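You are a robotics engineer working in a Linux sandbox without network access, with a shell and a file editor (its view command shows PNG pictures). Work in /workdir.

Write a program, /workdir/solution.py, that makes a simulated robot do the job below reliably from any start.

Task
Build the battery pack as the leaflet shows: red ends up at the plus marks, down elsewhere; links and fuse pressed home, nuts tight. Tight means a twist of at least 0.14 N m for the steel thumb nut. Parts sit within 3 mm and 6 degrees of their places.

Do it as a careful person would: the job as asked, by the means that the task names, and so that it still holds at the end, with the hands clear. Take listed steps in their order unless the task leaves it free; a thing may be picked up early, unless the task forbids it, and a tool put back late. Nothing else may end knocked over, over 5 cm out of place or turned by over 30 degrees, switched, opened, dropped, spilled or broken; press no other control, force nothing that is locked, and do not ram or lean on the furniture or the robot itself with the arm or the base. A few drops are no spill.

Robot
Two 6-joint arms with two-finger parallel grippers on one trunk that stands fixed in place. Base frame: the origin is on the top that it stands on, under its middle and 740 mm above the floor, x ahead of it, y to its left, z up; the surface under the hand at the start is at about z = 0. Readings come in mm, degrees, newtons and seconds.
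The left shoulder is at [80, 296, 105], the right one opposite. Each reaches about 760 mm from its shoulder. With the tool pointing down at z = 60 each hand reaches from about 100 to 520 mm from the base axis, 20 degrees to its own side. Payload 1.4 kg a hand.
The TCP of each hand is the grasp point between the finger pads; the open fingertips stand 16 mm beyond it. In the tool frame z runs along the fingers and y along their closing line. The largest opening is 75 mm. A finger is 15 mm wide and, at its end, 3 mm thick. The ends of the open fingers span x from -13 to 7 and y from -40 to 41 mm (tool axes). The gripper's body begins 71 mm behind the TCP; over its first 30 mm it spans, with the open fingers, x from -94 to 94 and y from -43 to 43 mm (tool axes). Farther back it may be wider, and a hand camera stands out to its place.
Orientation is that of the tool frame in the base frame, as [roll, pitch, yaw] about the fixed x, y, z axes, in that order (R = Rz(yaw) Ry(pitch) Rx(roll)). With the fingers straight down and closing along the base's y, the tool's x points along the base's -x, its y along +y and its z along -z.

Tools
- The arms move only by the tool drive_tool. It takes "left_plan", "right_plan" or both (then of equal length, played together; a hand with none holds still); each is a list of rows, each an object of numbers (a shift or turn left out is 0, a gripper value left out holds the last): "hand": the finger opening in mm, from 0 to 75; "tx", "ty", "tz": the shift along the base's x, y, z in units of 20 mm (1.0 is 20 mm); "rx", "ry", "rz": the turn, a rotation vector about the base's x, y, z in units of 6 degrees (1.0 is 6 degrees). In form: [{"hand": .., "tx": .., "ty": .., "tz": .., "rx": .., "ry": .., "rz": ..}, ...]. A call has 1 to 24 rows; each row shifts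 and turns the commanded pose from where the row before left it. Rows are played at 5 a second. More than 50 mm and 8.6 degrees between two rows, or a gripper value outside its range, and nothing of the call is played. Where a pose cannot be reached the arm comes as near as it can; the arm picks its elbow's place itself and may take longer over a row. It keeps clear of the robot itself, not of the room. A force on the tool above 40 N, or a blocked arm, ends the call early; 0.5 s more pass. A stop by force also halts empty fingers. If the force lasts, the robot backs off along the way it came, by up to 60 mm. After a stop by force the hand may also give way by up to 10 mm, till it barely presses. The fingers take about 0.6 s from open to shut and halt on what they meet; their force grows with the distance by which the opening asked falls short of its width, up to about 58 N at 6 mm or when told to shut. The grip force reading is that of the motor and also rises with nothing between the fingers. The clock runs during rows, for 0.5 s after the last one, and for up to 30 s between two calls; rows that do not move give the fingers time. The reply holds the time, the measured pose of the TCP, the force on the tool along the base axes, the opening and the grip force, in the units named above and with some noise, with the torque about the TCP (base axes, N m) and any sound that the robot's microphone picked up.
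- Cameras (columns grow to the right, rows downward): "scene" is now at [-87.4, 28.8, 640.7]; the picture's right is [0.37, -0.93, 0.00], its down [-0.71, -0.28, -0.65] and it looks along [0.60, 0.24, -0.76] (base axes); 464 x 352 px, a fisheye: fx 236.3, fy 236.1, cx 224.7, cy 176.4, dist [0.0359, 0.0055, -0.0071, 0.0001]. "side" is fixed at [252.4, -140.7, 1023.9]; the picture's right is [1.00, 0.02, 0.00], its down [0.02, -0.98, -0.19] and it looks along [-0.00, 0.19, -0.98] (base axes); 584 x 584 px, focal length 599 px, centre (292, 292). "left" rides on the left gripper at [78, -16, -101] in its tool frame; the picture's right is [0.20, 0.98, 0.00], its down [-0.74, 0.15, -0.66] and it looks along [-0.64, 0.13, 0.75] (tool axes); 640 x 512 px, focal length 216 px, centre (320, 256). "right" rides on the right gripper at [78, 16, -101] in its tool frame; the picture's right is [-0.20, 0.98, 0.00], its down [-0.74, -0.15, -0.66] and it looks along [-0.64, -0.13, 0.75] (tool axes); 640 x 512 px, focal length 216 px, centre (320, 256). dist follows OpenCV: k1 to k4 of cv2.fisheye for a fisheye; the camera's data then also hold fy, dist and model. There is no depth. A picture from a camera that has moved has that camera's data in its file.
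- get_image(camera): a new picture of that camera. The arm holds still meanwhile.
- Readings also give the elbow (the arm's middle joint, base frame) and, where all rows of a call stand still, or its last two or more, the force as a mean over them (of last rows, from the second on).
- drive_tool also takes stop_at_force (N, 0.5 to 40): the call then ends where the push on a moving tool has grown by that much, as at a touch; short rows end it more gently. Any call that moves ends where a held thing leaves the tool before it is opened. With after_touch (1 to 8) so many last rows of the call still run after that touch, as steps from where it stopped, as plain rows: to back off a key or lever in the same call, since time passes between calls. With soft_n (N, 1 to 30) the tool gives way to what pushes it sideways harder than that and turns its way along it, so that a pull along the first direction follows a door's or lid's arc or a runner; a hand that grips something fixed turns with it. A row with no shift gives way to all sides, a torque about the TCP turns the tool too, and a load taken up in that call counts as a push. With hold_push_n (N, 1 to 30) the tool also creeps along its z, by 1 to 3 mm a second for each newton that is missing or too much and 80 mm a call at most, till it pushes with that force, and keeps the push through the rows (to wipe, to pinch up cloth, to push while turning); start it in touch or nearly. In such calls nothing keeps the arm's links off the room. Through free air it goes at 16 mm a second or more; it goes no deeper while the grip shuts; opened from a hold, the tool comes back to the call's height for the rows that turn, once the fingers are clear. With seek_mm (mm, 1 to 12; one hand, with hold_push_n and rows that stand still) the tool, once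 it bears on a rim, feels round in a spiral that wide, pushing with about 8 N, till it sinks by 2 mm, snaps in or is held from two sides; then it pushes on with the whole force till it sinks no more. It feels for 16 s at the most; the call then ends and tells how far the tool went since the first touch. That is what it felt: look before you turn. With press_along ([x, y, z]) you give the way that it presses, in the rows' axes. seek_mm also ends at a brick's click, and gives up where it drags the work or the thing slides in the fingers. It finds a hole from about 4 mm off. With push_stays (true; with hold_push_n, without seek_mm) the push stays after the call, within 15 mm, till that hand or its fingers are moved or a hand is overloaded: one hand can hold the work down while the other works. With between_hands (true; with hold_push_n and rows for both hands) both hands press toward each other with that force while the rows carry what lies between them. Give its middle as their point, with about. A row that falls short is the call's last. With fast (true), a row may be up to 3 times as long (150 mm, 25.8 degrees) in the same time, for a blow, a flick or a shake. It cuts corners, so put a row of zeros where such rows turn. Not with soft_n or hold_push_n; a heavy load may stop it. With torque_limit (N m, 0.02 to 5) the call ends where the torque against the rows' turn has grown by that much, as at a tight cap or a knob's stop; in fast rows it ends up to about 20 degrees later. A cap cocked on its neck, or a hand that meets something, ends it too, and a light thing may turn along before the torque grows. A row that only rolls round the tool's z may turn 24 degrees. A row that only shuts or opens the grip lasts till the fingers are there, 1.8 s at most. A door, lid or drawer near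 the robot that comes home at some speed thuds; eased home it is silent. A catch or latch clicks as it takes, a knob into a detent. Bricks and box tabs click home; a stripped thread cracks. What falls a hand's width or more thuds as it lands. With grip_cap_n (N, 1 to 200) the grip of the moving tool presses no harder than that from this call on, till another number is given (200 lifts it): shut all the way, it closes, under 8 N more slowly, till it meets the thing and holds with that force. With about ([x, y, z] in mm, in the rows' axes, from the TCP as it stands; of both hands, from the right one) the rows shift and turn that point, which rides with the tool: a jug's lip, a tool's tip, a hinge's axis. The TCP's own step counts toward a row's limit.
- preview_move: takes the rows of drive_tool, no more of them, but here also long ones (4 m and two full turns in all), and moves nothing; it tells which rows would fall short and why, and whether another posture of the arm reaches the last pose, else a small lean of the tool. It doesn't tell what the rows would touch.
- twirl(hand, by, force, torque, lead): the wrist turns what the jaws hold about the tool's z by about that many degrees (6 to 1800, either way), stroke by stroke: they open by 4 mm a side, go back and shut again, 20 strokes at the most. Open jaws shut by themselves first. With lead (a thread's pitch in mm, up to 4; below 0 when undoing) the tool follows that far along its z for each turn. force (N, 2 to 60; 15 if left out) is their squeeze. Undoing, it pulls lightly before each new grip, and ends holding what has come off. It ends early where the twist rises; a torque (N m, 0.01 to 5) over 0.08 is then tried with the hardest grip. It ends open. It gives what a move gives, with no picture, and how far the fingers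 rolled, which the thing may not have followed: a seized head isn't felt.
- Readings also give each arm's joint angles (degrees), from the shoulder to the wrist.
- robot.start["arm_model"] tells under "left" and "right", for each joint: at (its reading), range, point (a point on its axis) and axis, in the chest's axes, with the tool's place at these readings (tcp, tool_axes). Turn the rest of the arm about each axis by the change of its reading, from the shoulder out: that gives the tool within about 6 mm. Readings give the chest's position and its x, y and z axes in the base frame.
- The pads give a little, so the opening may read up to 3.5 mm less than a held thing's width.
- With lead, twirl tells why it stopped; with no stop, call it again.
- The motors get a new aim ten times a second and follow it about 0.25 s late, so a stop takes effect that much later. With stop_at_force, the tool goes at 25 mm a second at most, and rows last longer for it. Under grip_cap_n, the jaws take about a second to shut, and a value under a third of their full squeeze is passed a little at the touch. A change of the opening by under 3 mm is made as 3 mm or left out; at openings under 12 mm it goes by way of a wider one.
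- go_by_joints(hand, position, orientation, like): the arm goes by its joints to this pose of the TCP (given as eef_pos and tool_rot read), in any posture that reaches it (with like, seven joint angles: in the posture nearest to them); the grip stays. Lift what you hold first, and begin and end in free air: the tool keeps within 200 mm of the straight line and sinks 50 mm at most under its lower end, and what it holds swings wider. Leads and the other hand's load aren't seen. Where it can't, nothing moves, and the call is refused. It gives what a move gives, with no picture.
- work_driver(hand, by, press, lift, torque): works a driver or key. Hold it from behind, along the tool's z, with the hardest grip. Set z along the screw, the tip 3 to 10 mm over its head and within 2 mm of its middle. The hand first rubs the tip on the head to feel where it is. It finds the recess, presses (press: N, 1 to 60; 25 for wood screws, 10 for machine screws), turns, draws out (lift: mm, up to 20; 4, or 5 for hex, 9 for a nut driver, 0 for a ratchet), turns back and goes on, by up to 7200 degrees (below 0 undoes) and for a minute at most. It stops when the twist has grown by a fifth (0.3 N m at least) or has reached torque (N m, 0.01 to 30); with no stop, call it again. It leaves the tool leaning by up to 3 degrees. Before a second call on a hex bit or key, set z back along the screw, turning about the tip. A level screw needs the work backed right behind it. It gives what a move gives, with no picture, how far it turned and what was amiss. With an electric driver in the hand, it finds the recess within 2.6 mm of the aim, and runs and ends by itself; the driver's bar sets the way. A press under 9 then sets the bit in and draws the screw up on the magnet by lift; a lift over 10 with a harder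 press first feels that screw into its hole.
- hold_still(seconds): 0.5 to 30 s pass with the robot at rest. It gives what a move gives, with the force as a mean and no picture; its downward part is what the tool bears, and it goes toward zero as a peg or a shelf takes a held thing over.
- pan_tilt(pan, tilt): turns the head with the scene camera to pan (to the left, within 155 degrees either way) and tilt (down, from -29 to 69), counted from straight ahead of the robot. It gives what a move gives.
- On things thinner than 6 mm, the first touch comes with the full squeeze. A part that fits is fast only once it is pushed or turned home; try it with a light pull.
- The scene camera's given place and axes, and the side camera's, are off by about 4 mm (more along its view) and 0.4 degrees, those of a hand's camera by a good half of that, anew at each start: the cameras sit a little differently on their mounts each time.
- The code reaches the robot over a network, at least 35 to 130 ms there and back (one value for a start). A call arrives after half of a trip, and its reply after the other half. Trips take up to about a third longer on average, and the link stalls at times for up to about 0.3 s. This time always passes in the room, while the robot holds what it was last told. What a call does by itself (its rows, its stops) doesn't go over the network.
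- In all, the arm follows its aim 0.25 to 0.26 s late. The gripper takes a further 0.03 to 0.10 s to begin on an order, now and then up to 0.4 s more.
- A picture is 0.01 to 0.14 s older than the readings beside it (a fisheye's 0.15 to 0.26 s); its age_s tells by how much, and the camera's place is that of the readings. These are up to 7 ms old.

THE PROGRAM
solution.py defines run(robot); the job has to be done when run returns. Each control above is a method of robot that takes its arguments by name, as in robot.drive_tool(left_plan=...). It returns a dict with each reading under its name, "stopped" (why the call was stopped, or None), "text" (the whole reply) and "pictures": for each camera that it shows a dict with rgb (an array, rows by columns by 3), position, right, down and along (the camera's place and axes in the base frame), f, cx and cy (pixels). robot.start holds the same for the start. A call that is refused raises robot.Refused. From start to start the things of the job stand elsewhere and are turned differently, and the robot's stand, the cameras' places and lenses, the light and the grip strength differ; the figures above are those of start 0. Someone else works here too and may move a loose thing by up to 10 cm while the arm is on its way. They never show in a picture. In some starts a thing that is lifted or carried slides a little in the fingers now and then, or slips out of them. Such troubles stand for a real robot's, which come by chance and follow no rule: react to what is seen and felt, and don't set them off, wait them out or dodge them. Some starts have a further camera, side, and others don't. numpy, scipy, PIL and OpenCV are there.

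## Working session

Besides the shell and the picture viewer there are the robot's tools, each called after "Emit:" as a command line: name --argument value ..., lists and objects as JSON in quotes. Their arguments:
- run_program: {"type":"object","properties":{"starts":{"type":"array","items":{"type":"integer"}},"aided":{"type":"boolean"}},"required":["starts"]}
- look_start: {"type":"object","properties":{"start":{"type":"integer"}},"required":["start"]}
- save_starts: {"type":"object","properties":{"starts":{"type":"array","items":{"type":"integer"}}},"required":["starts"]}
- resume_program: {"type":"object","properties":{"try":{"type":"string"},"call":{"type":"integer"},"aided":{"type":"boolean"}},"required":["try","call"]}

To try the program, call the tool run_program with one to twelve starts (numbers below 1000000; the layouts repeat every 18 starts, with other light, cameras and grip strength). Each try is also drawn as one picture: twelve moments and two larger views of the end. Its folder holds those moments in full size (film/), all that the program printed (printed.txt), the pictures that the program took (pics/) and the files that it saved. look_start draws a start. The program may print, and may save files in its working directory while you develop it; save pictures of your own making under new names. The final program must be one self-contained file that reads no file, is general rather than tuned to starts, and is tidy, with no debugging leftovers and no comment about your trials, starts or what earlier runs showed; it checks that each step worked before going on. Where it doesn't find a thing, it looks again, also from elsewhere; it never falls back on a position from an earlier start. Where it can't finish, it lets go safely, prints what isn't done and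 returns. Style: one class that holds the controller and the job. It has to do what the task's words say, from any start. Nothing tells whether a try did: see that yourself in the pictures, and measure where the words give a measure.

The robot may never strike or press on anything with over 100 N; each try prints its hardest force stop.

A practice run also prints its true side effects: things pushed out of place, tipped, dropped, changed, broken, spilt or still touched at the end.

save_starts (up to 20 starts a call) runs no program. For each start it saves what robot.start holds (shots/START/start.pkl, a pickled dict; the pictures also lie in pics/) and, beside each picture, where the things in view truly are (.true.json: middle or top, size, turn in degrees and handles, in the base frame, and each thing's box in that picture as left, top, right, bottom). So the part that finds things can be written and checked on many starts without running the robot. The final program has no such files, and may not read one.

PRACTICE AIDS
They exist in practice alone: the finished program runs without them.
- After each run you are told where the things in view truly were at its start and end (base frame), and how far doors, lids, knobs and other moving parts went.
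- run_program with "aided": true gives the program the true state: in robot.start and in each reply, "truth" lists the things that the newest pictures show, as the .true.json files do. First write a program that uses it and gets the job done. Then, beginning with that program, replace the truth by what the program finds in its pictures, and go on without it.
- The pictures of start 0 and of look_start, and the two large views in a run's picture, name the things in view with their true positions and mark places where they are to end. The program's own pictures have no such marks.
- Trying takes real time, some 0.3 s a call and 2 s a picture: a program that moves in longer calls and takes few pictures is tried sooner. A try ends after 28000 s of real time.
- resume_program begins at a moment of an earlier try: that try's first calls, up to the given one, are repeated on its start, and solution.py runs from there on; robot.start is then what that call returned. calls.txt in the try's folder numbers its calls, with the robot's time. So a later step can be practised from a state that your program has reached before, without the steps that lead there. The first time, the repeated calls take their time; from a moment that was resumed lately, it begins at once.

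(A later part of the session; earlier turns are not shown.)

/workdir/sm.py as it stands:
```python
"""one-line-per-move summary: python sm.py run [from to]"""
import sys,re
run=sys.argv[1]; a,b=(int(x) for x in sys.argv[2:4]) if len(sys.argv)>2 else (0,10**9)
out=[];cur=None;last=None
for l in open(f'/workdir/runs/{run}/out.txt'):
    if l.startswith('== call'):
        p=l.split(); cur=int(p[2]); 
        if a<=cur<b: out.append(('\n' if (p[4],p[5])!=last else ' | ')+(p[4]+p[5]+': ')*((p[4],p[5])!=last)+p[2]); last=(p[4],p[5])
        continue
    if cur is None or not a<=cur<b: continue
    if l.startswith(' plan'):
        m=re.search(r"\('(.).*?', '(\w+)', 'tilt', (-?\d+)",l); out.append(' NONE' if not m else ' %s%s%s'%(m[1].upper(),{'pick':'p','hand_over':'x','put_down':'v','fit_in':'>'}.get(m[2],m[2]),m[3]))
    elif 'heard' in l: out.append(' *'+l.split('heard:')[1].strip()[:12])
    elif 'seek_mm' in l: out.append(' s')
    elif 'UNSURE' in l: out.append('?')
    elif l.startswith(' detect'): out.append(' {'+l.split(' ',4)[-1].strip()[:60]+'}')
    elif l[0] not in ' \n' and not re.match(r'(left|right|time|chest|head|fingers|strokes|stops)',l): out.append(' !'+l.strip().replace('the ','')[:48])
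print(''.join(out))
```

Emit:
run_program --starts '[128,130,132,133,134,136,137,138,139,142,143,151]' --aided true

```text
start 128: the program ran to its end; ended at 2084 s after 1418 calls; force stops 1, the hardest at 48 N; side effects: none; picture: runs/035_start128/film.png
truly, at the start (base frame, mm): light blue lithium cell middle [157.0, 216.0, 33.0], turned -172.0 degrees; light blue lithium cell middle [324.0, 229.0, 33.0], turned -121.0 degrees; light blue lithium cell middle [168.0, 168.0, 43.0], turned 29.0 degrees; light blue lithium cell middle [174.0, 82.0, 43.0], turned 89.0 degrees; light blue lithium cell middle [431.0, 139.0, 33.0], turned -92.0 degrees; light blue lithium cell middle [321.0, 72.0, 43.0], turned 80.0 degrees; light blue lithium cell middle [388.0, 151.0, 43.0], turned 17.0 degrees; light blue lithium cell middle [428.0, 102.0, 33.0], turned -71.0 degrees; white cell holder middle [203.0, -60.0, 22.0], turned -90.0 degrees; black spacer middle [433.0, -19.0, 7.0], turned -38.0 degrees; black spacer middle [366.0, 50.0, 17.0], turned -167.0 degrees; protection board middle [375.0, -60.0, 25.0], turned -90.0 degrees; orange link middle [66.0, -164.0, 7.0], turned 28.0 degrees; orange link middle [334.0, -383.0, 7.0], turned 177.0 degrees; orange link middle [239.0, -188.0, 17.0], turned -24.0 degrees; steel thumb nut middle [332.0, -260.0, 17.0], turned 150.0 degrees
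truly, at the end (base frame, mm): light blue lithium cell middle [278.0, -45.0, 50.0], turned 7.0 degrees; light blue lithium cell middle [278.0, -101.0, 50.0], turned -103.0 degrees; light blue lithium cell middle [313.0, -101.0, 50.0], turned -14.0 degrees; light blue lithium cell middle [277.0, -73.0, 50.0], turned 54.0 degrees; light blue lithium cell middle [313.0, -73.0, 50.0], turned -118.0 degrees; light blue lithium cell middle [278.0, -17.0, 50.0], turned 95.0 degrees; light blue lithium cell middle [313.0, -45.0, 50.0], turned -73.0 degrees; light blue lithium cell middle [313.0, -17.0, 50.0], turned -168.0 degrees; white cell holder middle [296.0, -59.0, 78.0], turned -90.0 degrees; black spacer middle [296.0, -131.0, 89.0], turned -69.0 degrees; black spacer middle [296.0, 13.0, 89.0], turned -168.0 degrees; protection board middle [296.0, -59.0, 103.0], turned -90.0 degrees; orange link middle [296.0, -73.0, 84.0], turned 90.0 degrees; orange link middle [296.0, -17.0, 84.0], turned -90.0 degrees; orange link middle [296.0, -45.0, 84.0], turned -90.0 degrees; orange link middle [296.0, -101.0, 85.0], turned 90.0 degrees
calls 1418 pics 438 sim 2084 cpu 268 wait 5339

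start 130: the program ran to its end; ended at 2860 s after 2169 calls; force stops 0; side effects: none; picture: runs/035_start130/film.png
truly, at the start (base frame, mm): light blue lithium cell middle [227.0, 229.0, 43.0], turned 35.0 degrees; light blue lithium cell middle [175.0, 186.0, 9.0], turned -90.0 degrees; light blue lithium cell middle [201.0, 297.0, 9.0], turned 23.0 degrees; light blue lithium cell middle [358.0, 255.0, 43.0], turned 172.0 degrees; light blue lithium cell middle [469.0, 177.0, 33.0], turned -169.0 degrees; light blue lithium cell middle [427.0, 123.0, 43.0], turned -159.0 degrees; light blue lithium cell middle [448.0, -123.0, 43.0], turned -46.0 degrees; light blue lithium cell middle [478.0, 124.0, 33.0], turned 174.0 degrees; white cell holder middle [253.0, -10.0, 22.0], turned -90.0 degrees; black spacer middle [476.0, 34.0, 7.0], turned -177.0 degrees; black spacer middle [453.0, -228.0, 17.0], turned 126.0 degrees; protection board middle [425.0, -10.0, 25.0], turned -90.0 degrees; orange link middle [194.0, -186.0, 12.0], turned 180.0 degrees; orange link middle [343.0, -302.0, 9.0], turned -75.0 degrees; orange link middle [318.0, -205.0, 17.0], turned -174.0 degrees; orange link middle [200.0, -269.0, 12.0], turned 180.0 degrees
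truly, at the end (base frame, mm): light blue lithium cell middle [362.0, -51.0, 50.0], turned -26.0 degrees; light blue lithium cell middle [327.0, 5.0, 50.0], turned -40.0 degrees; light blue lithium cell middle [363.0, 33.0, 50.0], turned 123.0 degrees; light blue lithium cell middle [327.0, -51.0, 50.0], turned -101.0 degrees; light blue lithium cell middle [363.0, 5.0, 50.0], turned 146.0 degrees; light blue lithium cell middle [327.0, 33.0, 50.0], turned -160.0 degrees; light blue lithium cell middle [327.0, -23.0, 50.0], turned -32.0 degrees; light blue lithium cell middle [363.0, -23.0, 50.0], turned -113.0 degrees; white cell holder middle [345.0, -9.0, 78.0], turned -90.0 degrees; black spacer middle [345.0, 63.0, 89.0], turned -134.0 degrees; black spacer middle [345.0, -81.0, 89.0], turned 155.0 degrees; protection board middle [345.0, -9.0, 103.0], turned -90.0 degrees; orange link middle [345.0, 5.0, 84.0], turned 90.0 degrees; orange link middle [345.0, 33.0, 84.0], turned -90.0 degrees; orange link middle [345.0, -51.0, 84.0], turned 90.0 degrees; orange link middle [345.0, -23.0, 84.0], turned 90.0 degrees
calls 2169 pics 599 sim 2860 cpu 283 wait 7523

start 132: the program ran to its end; ended at 1909 s after 1432 calls; force stops 0; side effects: none; picture: runs/035_start132/film.png
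truly, at the start (base frame, mm): light blue lithium cell middle [262.0, 54.0, 43.0], turned 93.0 degrees; light blue lithium cell middle [232.0, 184.0, 43.0], turned 123.0 degrees; light blue lithium cell middle [346.0, 251.0, 9.0], turned 180.0 degrees; light blue lithium cell middle [173.0, 114.0, 9.0], turned 90.0 degrees; light blue lithium cell middle [445.0, 104.0, 43.0], turned -55.0 degrees; light blue lithium cell middle [454.0, 158.0, 43.0], turned 21.0 degrees; light blue lithium cell middle [357.0, 167.0, 43.0], turned -177.0 degrees; light blue lithium cell middle [494.0, 53.0, 9.0], turned 92.0 degrees; white cell holder middle [253.0, -60.0, 22.0], turned -90.0 degrees; black spacer middle [378.0, -263.0, 17.0], turned 114.0 degrees; black spacer middle [345.0, -257.0, 17.0], turned 88.0 degrees; protection board middle [465.0, -138.0, 14.0], turned -94.0 degrees; orange link middle [354.0, -323.0, 17.0], turned -86.0 degrees; orange link middle [225.0, -197.0, 17.0], turned 172.0 degrees; orange link middle [283.0, -182.0, 17.0], turned -94.0 degrees; orange link middle [169.0, -331.0, 7.0], turned 13.0 degrees
truly, at the end (base frame, mm): light blue lithium cell middle [328.0, -73.0, 50.0], turned 79.0 degrees; light blue lithium cell middle [364.0, -101.0, 50.0], turned 79.0 degrees; light blue lithium cell middle [328.0, -101.0, 50.0], turned -98.0 degrees; light blue lithium cell middle [364.0, -17.0, 50.0], turned 102.0 degrees; light blue lithium cell middle [364.0, -45.0, 50.0], turned -70.0 degrees; light blue lithium cell middle [328.0, -45.0, 50.0], turned 68.0 degrees; light blue lithium cell middle [328.0, -17.0, 50.0], turned -178.0 degrees; light blue lithium cell middle [364.0, -73.0, 50.0], turned 12.0 degrees; white cell holder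 middle [345.0, -59.0, 78.0], turned -90.0 degrees; black spacer middle [346.0, 13.0, 89.0], turned 159.0 degrees; black spacer middle [346.0, -131.0, 89.0], turned 120.0 degrees; protection board middle [346.0, -59.0, 103.0], turned -90.0 degrees; orange link middle [346.0, -17.0, 84.0], turned -90.0 degrees; orange link middle [346.0, -45.0, 84.0], turned -91.0 degrees; orange link middle [345.0, -73.0, 84.0], turned 90.0 degrees; orange link middle [345.0, -101.0, 84.0], turned 90.0 degrees
calls 1432 pics 427 sim 1909 cpu 223 wait 4979

start 133: the program ran to its end; ended at 2502 s after 1713 calls; force stops 0; side effects: none; picture: runs/035_start133/film.png
truly, at the start (base frame, mm): light blue lithium cell middle [286.0, 180.0, 33.0], turned -74.0 degrees; light blue lithium cell middle [266.0, 10.0, 43.0], turned 2.0 degrees; light blue lithium cell middle [172.0, 28.0, 43.0], turned -132.0 degrees; light blue lithium cell middle [222.0, 15.0, 43.0], turned -90.0 degrees; light blue lithium cell middle [308.0, 117.0, 43.0], turned -90.0 degrees; light blue lithium cell middle [400.0, 120.0, 43.0], turned 99.0 degrees; light blue lithium cell middle [396.0, 35.0, 43.0], turned -169.0 degrees; light blue lithium cell middle [310.0, 39.0, 43.0], turned -10.0 degrees; white cell holder middle [203.0, -110.0, 22.0], turned -90.0 degrees; black spacer middle [417.0, -310.0, 7.0], turned -151.0 degrees; black spacer middle [426.0, -125.0, 7.0], turned 38.0 degrees; protection board middle [375.0, -110.0, 25.0], turned -90.0 degrees; orange link middle [333.0, -353.0, 17.0], turned 22.0 degrees; orange link middle [238.0, -303.0, 17.0], turned -95.0 degrees; orange link middle [271.0, -429.0, 7.0], turned 168.0 degrees; orange link middle [178.0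, -400.0, 7.0], turned -86.0 degrees
truly, at the end (base frame, mm): light blue lithium cell middle [277.0, -96.0, 50.0], turned -137.0 degrees; light blue lithium cell middle [278.0, -68.0, 50.0], turned 2.0 degrees; light blue lithium cell middle [277.0, -123.0, 50.0], turned -163.0 degrees; light blue lithium cell middle [313.0, -152.0, 50.0], turned -123.0 degrees; light blue lithium cell middle [277.0, -151.0, 50.0], turned -15.0 degrees; light blue lithium cell middle [313.0, -124.0, 50.0], turned -41.0 degrees; light blue lithium cell middle [313.0, -68.0, 50.0], turned -85.0 degrees; light blue lithium cell middle [313.0, -96.0, 50.0], turned -3.0 degrees; white cell holder middle [295.0, -109.0, 78.0], turned -91.0 degrees; black spacer middle [296.0, -37.0, 89.0], turned -105.0 degrees; black spacer middle [295.0, -182.0, 89.0], turned 7.0 degrees; protection board middle [295.0, -109.0, 103.0], turned -91.0 degrees; orange link middle [295.0, -151.0, 84.0], turned 89.0 degrees; orange link middle [295.0, -95.0, 84.0], turned -91.0 degrees; orange link middle [296.0, -67.0, 84.0], turned -91.0 degrees; orange link middle [295.0, -123.0, 84.0], turned 89.0 degrees
calls 1713 pics 505 sim 2502 cpu 290 wait 5672

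start 134: the program ran to its end; ended at 2187 s after 1541 calls; force stops 0; side effects: none; picture: runs/035_start134/film.png
truly, at the start (base frame, mm): light blue lithium cell middle [213.0, 421.0, 33.0], turned 126.0 degrees; light blue lithium cell middle [254.0, 397.0, 43.0], turned -60.0 degrees; light blue lithium cell middle [298.0, 454.0, 9.0], turned -1.0 degrees; light blue lithium cell middle [372.0, 402.0, 43.0], turned -137.0 degrees; light blue lithium cell middle [407.0, 290.0, 43.0], turned 2.0 degrees; light blue lithium cell middle [448.0, 308.0, 43.0], turned 157.0 degrees; light blue lithium cell middle [342.0, 276.0, 43.0], turned 173.0 degrees; light blue lithium cell middle [476.0, 231.0, 33.0], turned -107.0 degrees; white cell holder middle [253.0, 140.0, 22.0], turned -90.0 degrees; black spacer middle [387.0, -70.0, 17.0], turned -176.0 degrees; black spacer middle [464.0, -85.0, 6.0], turned -89.0 degrees; protection board middle [425.0, 140.0, 25.0], turned -90.0 degrees; orange link middle [295.0, -45.0, 17.0], turned -60.0 degrees; orange link middle [314.0, -143.0, 7.0], turned -101.0 degrees; orange link middle [136.0, -64.0, 7.0], turned 112.0 degrees; orange link middle [177.0, -148.0, 7.0], turned 151.0 degrees
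truly, at the end (base frame, mm): light blue lithium cell middle [326.0, 98.0, 50.0], turned -86.0 degrees; light blue lithium cell middle [326.0, 182.0, 50.0], turned -120.0 degrees; light blue lithium cell middle [363.0, 182.0, 50.0], turned 11.0 degrees; light blue lithium cell middle [362.0, 126.0, 50.0], turned -132.0 degrees; light blue lithium cell middle [362.0, 154.0, 50.0], turned -28.0 degrees; light blue lithium cell middle [362.0, 98.0, 50.0], turned 127.0 degrees; light blue lithium cell middle [326.0, 126.0, 50.0], turned 140.0 degrees; light blue lithium cell middle [326.0, 154.0, 50.0], turned 154.0 degrees; white cell holder middle [344.0, 140.0, 78.0], turned -90.0 degrees; black spacer middle [344.0, 212.0, 89.0], turned -148.0 degrees; black spacer middle [344.0, 68.0, 89.0], turned 64.0 degrees; protection board middle [345.0, 139.0, 103.0], turned -90.0 degrees; orange link middle [344.0, 126.0, 84.0], turned -88.0 degrees; orange link middle [344.0, 98.0, 84.0], turned -90.0 degrees; orange link middle [344.0, 182.0, 84.0], turned -90.0 degrees; orange link middle [344.0, 154.0, 84.0], turned -90.0 degrees
calls 1541 pics 507 sim 2187 cpu 262 wait 5764

start 136: the program ran to its end; ended at 1949 s after 1300 calls; force stops 0; side effects: none; picture: runs/035_start136/film.png
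truly, at the start (base frame, mm): light blue lithium cell middle [170.0, 172.0, 9.0], turned 90.0 degrees; light blue lithium cell middle [247.0, 253.0, 9.0], turned -180.0 degrees; light blue lithium cell middle [363.0, 204.0, 43.0], turned 56.0 degrees; light blue lithium cell middle [299.0, 221.0, 33.0], turned -130.0 degrees; light blue lithium cell middle [472.0, 89.0, 33.0], turned 77.0 degrees; light blue lithium cell middle [341.0, 61.0, 43.0], turned -167.0 degrees; light blue lithium cell middle [478.0, 125.0, 33.0], turned -31.0 degrees; light blue lithium cell middle [474.0, 170.0, 33.0], turned -55.0 degrees; white cell holder middle [253.0, -60.0, 22.0], turned -90.0 degrees; black spacer middle [392.0, -205.0, 17.0], turned -138.0 degrees; black spacer middle [380.0, -282.0, 17.0], turned -34.0 degrees; protection board middle [425.0, -60.0, 25.0], turned -90.0 degrees; orange link middle [176.0, -161.0, 7.0], turned 36.0 degrees; orange link middle [295.0, -245.0, 17.0], turned 15.0 degrees; orange link middle [193.0, -217.0, 9.0], turned 166.0 degrees; orange link middle [163.0, -303.0, 7.0], turned -162.0 degrees
truly, at the end (base frame, mm): light blue lithium cell middle [364.0, -17.0, 50.0], turned 7.0 degrees; light blue lithium cell middle [328.0, -101.0, 50.0], turned -5.0 degrees; light blue lithium cell middle [328.0, -45.0, 50.0], turned 5.0 degrees; light blue lithium cell middle [328.0, -17.0, 50.0], turned -148.0 degrees; light blue lithium cell middle [364.0, -101.0, 50.0], turned 44.0 degrees; light blue lithium cell middle [328.0, -73.0, 50.0], turned -167.0 degrees; light blue lithium cell middle [364.0, -45.0, 50.0], turned -60.0 degrees; light blue lithium cell middle [364.0, -73.0, 50.0], turned 129.0 degrees; white cell holder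 middle [346.0, -59.0, 78.0], turned -90.0 degrees; black spacer middle [346.0, 13.0, 89.0], turned -108.0 degrees; black spacer middle [346.0, -131.0, 89.0], turned -5.0 degrees; protection board middle [346.0, -60.0, 103.0], turned -90.0 degrees; orange link middle [346.0, -101.0, 84.0], turned 90.0 degrees; orange link middle [346.0, -17.0, 84.0], turned -90.0 degrees; orange link middle [347.0, -45.0, 84.0], turned 90.0 degrees; orange link middle [346.0, -73.0, 84.0], turned 90.0 degrees
calls 1300 pics 406 sim 1948 cpu 245 wait 5526

start 137: the program ran to its end; ended at 1973 s after 1569 calls; force stops 0; side effects: none; picture: runs/035_start137/film.png
truly, at the start (base frame, mm): light blue lithium cell middle [426.0, 407.0, 43.0], turned -132.0 degrees; light blue lithium cell middle [467.0, 409.0, 33.0], turned -59.0 degrees; light blue lithium cell middle [223.0, 398.0, 43.0], turned -31.0 degrees; light blue lithium cell middle [301.0, 405.0, 43.0], turned 89.0 degrees; light blue lithium cell middle [423.0, 267.0, 43.0], turned -152.0 degrees; light blue lithium cell middle [471.0, 231.0, 33.0], turned 62.0 degrees; light blue lithium cell middle [470.0, 323.0, 33.0], turned -23.0 degrees; light blue lithium cell middle [363.0, 259.0, 43.0], turned 42.0 degrees; white cell holder middle [253.0, 140.0, 22.0], turned -90.0 degrees; black spacer middle [392.0, -65.0, 17.0], turned 76.0 degrees; black spacer middle [427.0, 15.0, 17.0], turned -178.0 degrees; protection board middle [425.0, 140.0, 25.0], turned -90.0 degrees; orange link middle [96.0, 33.0, 7.0], turned 84.0 degrees; orange link middle [216.0, -25.0, 17.0], turned -175.0 degrees; orange link middle [324.0, -178.0, 7.0], turned 1.0 degrees; orange link middle [93.0,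 -130.0, 7.0], turned 81.0 degrees
truly, at the end (base frame, mm): light blue lithium cell middle [363.0, 126.0, 50.0], turned -124.0 degrees; light blue lithium cell middle [363.0, 182.0, 50.0], turned 58.0 degrees; light blue lithium cell middle [326.0, 98.0, 50.0], turned -149.0 degrees; light blue lithium cell middle [327.0, 126.0, 50.0], turned 70.0 degrees; light blue lithium cell middle [363.0, 154.0, 50.0], turned -180.0 degrees; light blue lithium cell middle [327.0, 153.0, 50.0], turned 12.0 degrees; light blue lithium cell middle [363.0, 98.0, 50.0], turned -66.0 degrees; light blue lithium cell middle [327.0, 182.0, 50.0], turned 28.0 degrees; white cell holder middle [345.0, 140.0, 78.0], turned -90.0 degrees; black spacer middle [344.0, 68.0, 89.0], turned 77.0 degrees; black spacer middle [345.0, 211.0, 89.0], turned 180.0 degrees; protection board middle [344.0, 139.0, 103.0], turned -91.0 degrees; orange link middle [345.0, 154.0, 84.0], turned -90.0 degrees; orange link middle [345.0, 126.0, 84.0], turned -90.0 degrees; orange link middle [345.0, 182.0, 84.0], turned -90.0 degrees; orange link middle [345.0, 98.0, 84.0], turned -92.0 degrees
calls 1569 pics 429 sim 1973 cpu 224 wait 5408

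start 138: the program ran to its end; ended at 2354 s after 1690 calls; force stops 0; side effects: none; picture: runs/035_start138/film.png
truly, at the start (base frame, mm): light blue lithium cell middle [246.0, 202.0, 43.0], turned -46.0 degrees; light blue lithium cell middle [242.0, 44.0, 43.0], turned 83.0 degrees; light blue lithium cell middle [468.0, 178.0, 33.0], turned 167.0 degrees; light blue lithium cell middle [201.0, 71.0, 33.0], turned 135.0 degrees; light blue lithium cell middle [358.0, 167.0, 43.0], turned -90.0 degrees; light blue lithium cell middle [358.0, 123.0, 43.0], turned -90.0 degrees; light blue lithium cell middle [404.0, 167.0, 43.0], turned -90.0 degrees; light blue lithium cell middle [400.0, -173.0, 43.0], turned -178.0 degrees; white cell holder middle [253.0, -60.0, 22.0], turned -90.0 degrees; black spacer middle [461.0, 117.0, 7.0], turned -138.0 degrees; black spacer middle [447.0, -187.0, 17.0], turned 97.0 degrees; protection board middle [439.0, 10.0, 24.0], turned -79.0 degrees; orange link middle [138.0, -170.0, 7.0], turned 114.0 degrees; orange link middle [309.0, -207.0, 17.0], turned 24.0 degrees; orange link middle [317.0, -346.0, 7.0], turned 83.0 degrees; orange link middle [303.0, -393.0, 7.0], turned -77.0 degrees
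truly, at the end (base frame, mm): light blue lithium cell middle [362.0, -17.0, 50.0], turned 137.0 degrees; light blue lithium cell middle [326.0, -17.0, 50.0], turned 98.0 degrees; light blue lithium cell middle [362.0, -73.0, 50.0], turned -108.0 degrees; light blue lithium cell middle [362.0, -101.0, 50.0], turned 119.0 degrees; light blue lithium cell middle [362.0, -45.0, 50.0], turned -105.0 degrees; light blue lithium cell middle [326.0, -101.0, 50.0], turned 166.0 degrees; light blue lithium cell middle [326.0, -45.0, 50.0], turned 60.0 degrees; light blue lithium cell middle [327.0, -73.0, 50.0], turned -144.0 degrees; white cell holder middle [344.0, -59.0, 78.0], turned -90.0 degrees; black spacer middle [345.0, 12.0, 89.0], turned 178.0 degrees; black spacer middle [344.0, -131.0, 89.0], turned 124.0 degrees; protection board middle [345.0, -59.0, 103.0], turned -90.0 degrees; orange link middle [344.0, -73.0, 84.0], turned -90.0 degrees; orange link middle [344.0, -101.0, 84.0], turned 90.0 degrees; orange link middle [344.0, -17.0, 84.0], turned -90.0 degrees; orange link middle [345.0, -45.0, 84.0], turned -90.0 degrees
calls 1690 pics 507 sim 2354 cpu 246 wait 5555

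start 139: the program ran to its end; ended at 1802 s after 1349 calls; force stops 0; side effects: none; picture: runs/035_start139/film.png
truly, at the start (base frame, mm): light blue lithium cell middle [172.0, 192.0, 9.0], turned 90.0 degrees; light blue lithium cell middle [262.0, 156.0, 43.0], turned 3.0 degrees; light blue lithium cell middle [382.0, 321.0, 33.0], turned 94.0 degrees; light blue lithium cell middle [318.0, 184.0, 43.0], turned 127.0 degrees; light blue lithium cell middle [404.0, 193.0, 43.0], turned 81.0 degrees; light blue lithium cell middle [495.0, 248.0, 9.0], turned -90.0 degrees; light blue lithium cell middle [404.0, 267.0, 43.0], turned -90.0 degrees; light blue lithium cell middle [413.0, 151.0, 43.0], turned 95.0 degrees; white cell holder middle [253.0, 40.0, 22.0], turned -90.0 degrees; black spacer middle [329.0, -146.0, 17.0], turned -24.0 degrees; black spacer middle [392.0, -171.0, 17.0], turned -5.0 degrees; protection board middle [425.0, 40.0, 25.0], turned -90.0 degrees; orange link middle [208.0, -77.0, 14.0], turned 180.0 degrees; orange link middle [279.0, -112.0, 17.0], turned -96.0 degrees; orange link middle [107.0, -96.0, 7.0], turned -124.0 degrees; orange link middle [223.0, -278.0, 7.0], turned 116.0 degrees
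truly, at the end (base frame, mm): light blue lithium cell middle [326.0, 55.0, 50.0], turned 25.0 degrees; light blue lithium cell middle [326.0, 27.0, 50.0], turned -12.0 degrees; light blue lithium cell middle [363.0, 83.0, 50.0], turned -64.0 degrees; light blue lithium cell middle [327.0, 83.0, 50.0], turned 81.0 degrees; light blue lithium cell middle [362.0, 55.0, 50.0], turned 54.0 degrees; light blue lithium cell middle [362.0, -1.0, 50.0], turned -150.0 degrees; light blue lithium cell middle [327.0, -1.0, 50.0], turned -98.0 degrees; white cell holder middle [345.0, 41.0, 78.0], turned -90.0 degrees; black spacer middle [345.0, 112.0, 89.0], turned 21.0 degrees; black spacer middle [345.0, -31.0, 89.0], turned 30.0 degrees; protection board middle [345.0, 40.0, 103.0], turned -90.0 degrees; orange link middle [345.0, 27.0, 84.0], turned -90.0 degrees; orange link middle [345.0, -1.0, 84.0], turned 91.0 degrees; orange link middle [345.0, 55.0, 84.0], turned -90.0 degrees; orange link middle [345.0, 83.0, 84.0], turned -90.0 degrees; steel thumb nut middle [344.0, -31.0, 105.0], turned 148.0 degrees
calls 1349 pics 385 sim 1802 cpu 205 wait 4963

start 142: the program ran to its end; ended at 1996 s after 1454 calls; force stops 0; side effects: none; picture: runs/035_start142/film.png
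truly, at the start (base frame, mm): light blue lithium cell middle [262.0, 198.0, 43.0], turned 98.0 degrees; light blue lithium cell middle [425.0, 197.0, 43.0], turned -177.0 degrees; light blue lithium cell middle [243.0, 72.0, 43.0], turned 176.0 degrees; light blue lithium cell middle [202.0, 210.0, 33.0], turned 52.0 degrees; light blue lithium cell middle [326.0, 79.0, 43.0], turned 131.0 degrees; light blue lithium cell middle [361.0, -201.0, 43.0], turned -13.0 degrees; light blue lithium cell middle [446.0, 162.0, 43.0], turned -23.0 degrees; light blue lithium cell middle [442.0, 125.0, 43.0], turned 73.0 degrees; white cell holder middle [253.0, -60.0, 22.0], turned -90.0 degrees; black spacer middle [398.0, -196.0, 17.0], turned -135.0 degrees; black spacer middle [436.0, -290.0, 17.0], turned 103.0 degrees; protection board middle [425.0, -60.0, 25.0], turned -90.0 degrees; orange link middle [232.0, -244.0, 17.0], turned -7.0 degrees; orange link middle [343.0, -400.0, 7.0], turned -149.0 degrees; orange link middle [288.0, -230.0, 17.0], turned -28.0 degrees; orange link middle [149.0, -271.0, 7.0], turned 15.0 degrees
truly, at the end (base frame, mm): light blue lithium cell middle [327.0, -17.0, 50.0], turned 66.0 degrees; light blue lithium cell middle [327.0, -45.0, 50.0], turned -80.0 degrees; light blue lithium cell middle [363.0, -101.0, 50.0], turned 145.0 degrees; light blue lithium cell middle [326.0, -101.0, 50.0], turned 53.0 degrees; light blue lithium cell middle [363.0, -45.0, 50.0], turned 116.0 degrees; light blue lithium cell middle [327.0, -73.0, 50.0], turned 15.0 degrees; light blue lithium cell middle [362.0, -73.0, 50.0], turned 9.0 degrees; light blue lithium cell middle [363.0, -17.0, 50.0], turned -12.0 degrees; white cell holder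 middle [345.0, -59.0, 78.0], turned -90.0 degrees; black spacer middle [345.0, -132.0, 89.0], turned -121.0 degrees; black spacer middle [345.0, 13.0, 89.0], turned 147.0 degrees; protection board middle [345.0, -59.0, 103.0], turned -90.0 degrees; orange link middle [346.0, -17.0, 84.0], turned -90.0 degrees; orange link middle [345.0, -101.0, 84.0], turned 90.0 degrees; orange link middle [345.0, -73.0, 84.0], turned 90.0 degrees; orange link middle [345.0, -45.0, 84.0], turned 90.0 degrees
calls 1454 pics 419 sim 1996 cpu 233 wait 5261

start 143: the program ran to its end; ended at 1932 s after 1434 calls; force stops 0; side effects: none; picture: runs/035_start143/film.png
truly, at the start (base frame, mm): light blue lithium cell middle [233.0, 285.0, 43.0], turned -26.0 degrees; light blue lithium cell middle [239.0, 191.0, 43.0], turned 106.0 degrees; light blue lithium cell middle [384.0, 329.0, 33.0], turned 5.0 degrees; light blue lithium cell middle [456.0, 324.0, 33.0], turned -168.0 degrees; light blue lithium cell middle [404.0, 267.0, 43.0], turned -71.0 degrees; light blue lithium cell middle [354.0, 182.0, 43.0], turned 79.0 degrees; light blue lithium cell middle [395.0, 166.0, 43.0], turned -4.0 degrees; light blue lithium cell middle [477.0, 67.0, 33.0], turned 114.0 degrees; white cell holder middle [253.0, 40.0, 22.0], turned -90.0 degrees; black spacer middle [444.0, 104.0, 17.0], turned 180.0 degrees; black spacer middle [411.0, 115.0, 17.0], turned -133.0 degrees; protection board middle [437.0, -73.0, 22.0], turned 100.0 degrees; orange link middle [399.0, -244.0, 9.0], turned -89.0 degrees; orange link middle [141.0, -61.0, 7.0], turned 37.0 degrees; orange link middle [202.0, -159.0, 7.0], turned 178.0 degrees; orange link middle [137.0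, -205.0, 7.0], turned -175.0 degrees
truly, at the end (base frame, mm): light blue lithium cell middle [327.0, -1.0, 50.0], turned 173.0 degrees; light blue lithium cell middle [362.0, -2.0, 50.0], turned 75.0 degrees; light blue lithium cell middle [328.0, 55.0, 50.0], turned -7.0 degrees; light blue lithium cell middle [363.0, 54.0, 50.0], turned -147.0 degrees; light blue lithium cell middle [328.0, 82.0, 50.0], turned 64.0 degrees; light blue lithium cell middle [327.0, 26.0, 50.0], turned -35.0 degrees; light blue lithium cell middle [364.0, 82.0, 50.0], turned -69.0 degrees; white cell holder middle [346.0, 41.0, 78.0], turned -91.0 degrees; black spacer middle [345.0, -32.0, 89.0], turned -121.0 degrees; black spacer middle [346.0, 112.0, 89.0], turned -134.0 degrees; protection board middle [345.0, 40.0, 103.0], turned -91.0 degrees; orange link middle [346.0, 55.0, 84.0], turned -91.0 degrees; orange link middle [346.0, 83.0, 84.0], turned -91.0 degrees; orange link middle [345.0, -1.0, 84.0], turned -91.0 degrees; orange link middle [346.0, 27.0, 84.0], turned -91.0 degrees; steel thumb nut middle [346.0, 112.0, 105.0], turned -19.0 degrees
calls 1434 pics 411 sim 1932 cpu 202 wait 5161

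start 151: the program ran to its end; ended at 2212 s after 1538 calls; force stops 1, the hardest at 56 N; side effects: none; picture: runs/035_start151/film.png
truly, at the start (base frame, mm): light blue lithium cell middle [286.0, 180.0, 33.0], turned -74.0 degrees; light blue lithium cell middle [266.0, 10.0, 43.0], turned 2.0 degrees; light blue lithium cell middle [172.0, 28.0, 43.0], turned -132.0 degrees; light blue lithium cell middle [222.0, 15.0, 43.0], turned -90.0 degrees; light blue lithium cell middle [308.0, 117.0, 43.0], turned -90.0 degrees; light blue lithium cell middle [400.0, 120.0, 43.0], turned 99.0 degrees; light blue lithium cell middle [396.0, 35.0, 43.0], turned -169.0 degrees; light blue lithium cell middle [310.0, 39.0, 43.0], turned -10.0 degrees; white cell holder middle [203.0, -110.0, 22.0], turned -90.0 degrees; black spacer middle [417.0, -310.0, 7.0], turned -151.0 degrees; black spacer middle [426.0, -125.0, 7.0], turned 38.0 degrees; protection board middle [375.0, -110.0, 25.0], turned -90.0 degrees; orange link middle [333.0, -353.0, 17.0], turned 22.0 degrees; orange link middle [238.0, -303.0, 17.0], turned -95.0 degrees; orange link middle [271.0, -429.0, 7.0], turned 168.0 degrees; orange link middle [178.0, -400.0, 7.0], turned -86.0 degrees
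truly, at the end (base frame, mm): light blue lithium cell middle [276.0, -152.0, 50.0], turned 164.0 degrees; light blue lithium cell middle [277.0, -68.0, 50.0], turned 1.0 degrees; light blue lithium cell middle [277.0, -123.0, 50.0], turned -163.0 degrees; light blue lithium cell middle [313.0, -152.0, 50.0], turned -120.0 degrees; light blue lithium cell middle [277.0, -96.0, 50.0], turned 165.0 degrees; light blue lithium cell middle [313.0, -124.0, 50.0], turned -69.0 degrees; light blue lithium cell middle [313.0, -68.0, 50.0], turned -131.0 degrees; light blue lithium cell middle [313.0, -96.0, 50.0], turned -25.0 degrees; white cell holder middle [295.0, -110.0, 78.0], turned -90.0 degrees; black spacer middle [295.0, -38.0, 89.0], turned -106.0 degrees; black spacer middle [295.0, -181.0, 89.0], turned 8.0 degrees; protection board middle [294.0, -109.0, 103.0], turned -90.0 degrees; orange link middle [295.0, -152.0, 84.0], turned 90.0 degrees; orange link middle [295.0, -96.0, 84.0], turned 90.0 degrees; orange link middle [296.0, -68.0, 84.0], turned -90.0 degrees; orange link middle [295.0, -124.0, 84.0], turned 90.0 degrees
calls 1538 pics 497 sim 2212 cpu 312 wait 5561
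```

```bash
cd /workdir; for d in runs/035_*; do echo "$d snaps $(grep -c 'heard: snap' $d/out.txt) tight $(grep -c 'tight True' $d/out.txt) | $(tail -1 $d/out.txt)"; grep "Trying anew" $d/out.txt | cut -c13- | sort | uniq -c | sed 's/^/     /'; grep -i "heard" $d/out.txt | grep -v snap | cut -c1-120; done
```

```text
runs/035_start128 snaps 5 tight 2 | The battery pack is built.
           1  the fuse is not seen as it was thought to lie.
           1  the right hand missed the fuse.
           1  the way to the fuse is blocked.
runs/035_start130 snaps 1 tight 2 | Not done: links.
           1  the holder is not in the right hand.
           1  the link is not seen as it was thought to lie.
runs/035_start132 snaps 5 tight 2 | The battery pack is built.
           1  the link is not in the right hand.
runs/035_start133 snaps 5 tight 2 | The battery pack is built.
           1  no way to handle the fuse.
           1  the cell is not in the right hand.
           2  the fuse had to be pushed out of its spot.
           1  the link is not in the right hand.
           1  the right hand missed the fuse.
   [864 drive_tool] heard: thud
runs/035_start134 snaps 5 tight 2 | The battery pack is built.
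           1  the cell cannot be put down so.
           2  the cell is not in the left hand.
           1  the cell is not seen as it was thought to lie.
           1  the cell was left as it hung.
           1  the holder is not in the left hand.
runs/035_start136 snaps 5 tight 2 | The battery pack is built.
           1  a nut had to be looked for again.
           1  the fuse is not seen as it was thought to lie.
runs/035_start137 snaps 5 tight 2 | The battery pack is built.
           1  the cell is not in the left hand.
           1  the way to the nut is blocked.
runs/035_start138 snaps 5 tight 2 | The battery pack is built.
           3  the fuse is not seen as it was thought to lie.
           1  the nut is not in the left hand.
runs/035_start139 snaps 5 tight 2 | The battery pack is built.
           2  the cell is not seen as it was thought to lie.
           1  the way to the spacer is blocked.
runs/035_start142 snaps 5 tight 2 | The battery pack is built.
           1  the nut is not seen as it was thought to lie.
runs/035_start143 snaps 5 tight 2 | The battery pack is built.
           1  the fuse is not seen as it was thought to lie.
runs/035_start151 snaps 5 tight 2 | The battery pack is built.
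           1  the fuse had to be pushed out of its spot.
           2  the fuse is not seen as it was thought to lie.
           2  the right hand missed the fuse.
```

```bash
cd /workdir && python sm.py 035_start130 | cut -c1-200 | tail -50
```

```text
cell4: 54 Rp20 | 66 R>20
cell3: 94 Lp20 | 111 L>20
cell2: 134 Lp20 | 153 L>20
cell1: 186 Lp20 | 202 L>20
cell4: 235 Lp0 | 251 Lx101 | 271 R>20
cell3: 286 Lp0 | 302 Lx40 | 321 R>9
cell2: 346 Lp0????? | 365 Lx47 | 383 R>20
cell1: 399 Lp-10 | 420 Lx79 | 445 R>20
holder1: 489 Rp10 | 506 R>10 !Trying anew: holder is not in right hand. {1s ho[-85 -3 18]} | 513 Lp17 | 524 L>16
link4: 545 Rp0 | 560 Rx97 | 579 L>20
link0: 631 | 681 | 728
link3: 782 Rp10 !Trying anew: link is not seen as it was thought  {3s li[-45 -136 16]} | 791 Lp-20 | 806 Lx-52 | 828 R>10 s s
link0: 929 | 974 | 1020
link2: 1067 Rp-9 | 1080 Rx63 | 1102 L>10 s
link0: 1172 | 1219 | 1264
link1: 1319 Rp-13 | 1334 Rx64 | 1350 L>10 s s
link0: 1434 | 1478 | 1525
spacer2: 1568 Rp20???? | 1582 R>20
spacer1: 1611 Rp40 | 1632 Rv40 | 1647 Lp10 | 1669 L>10
board1: 1701 Lp30 | 1723 L>30
nut2: 1741 Rp10 | 1762 R>10
nut1: 1878 Rp25????? | 1893 Rv25 | 1902 Lp50 | 1914 Lv-41 | 1929 Lp10 | 1943 L>10 s
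fuse1: 2078 Rp10 | 2097 Rx-32 | 2121 L>20 *snap !Not done: links.
```

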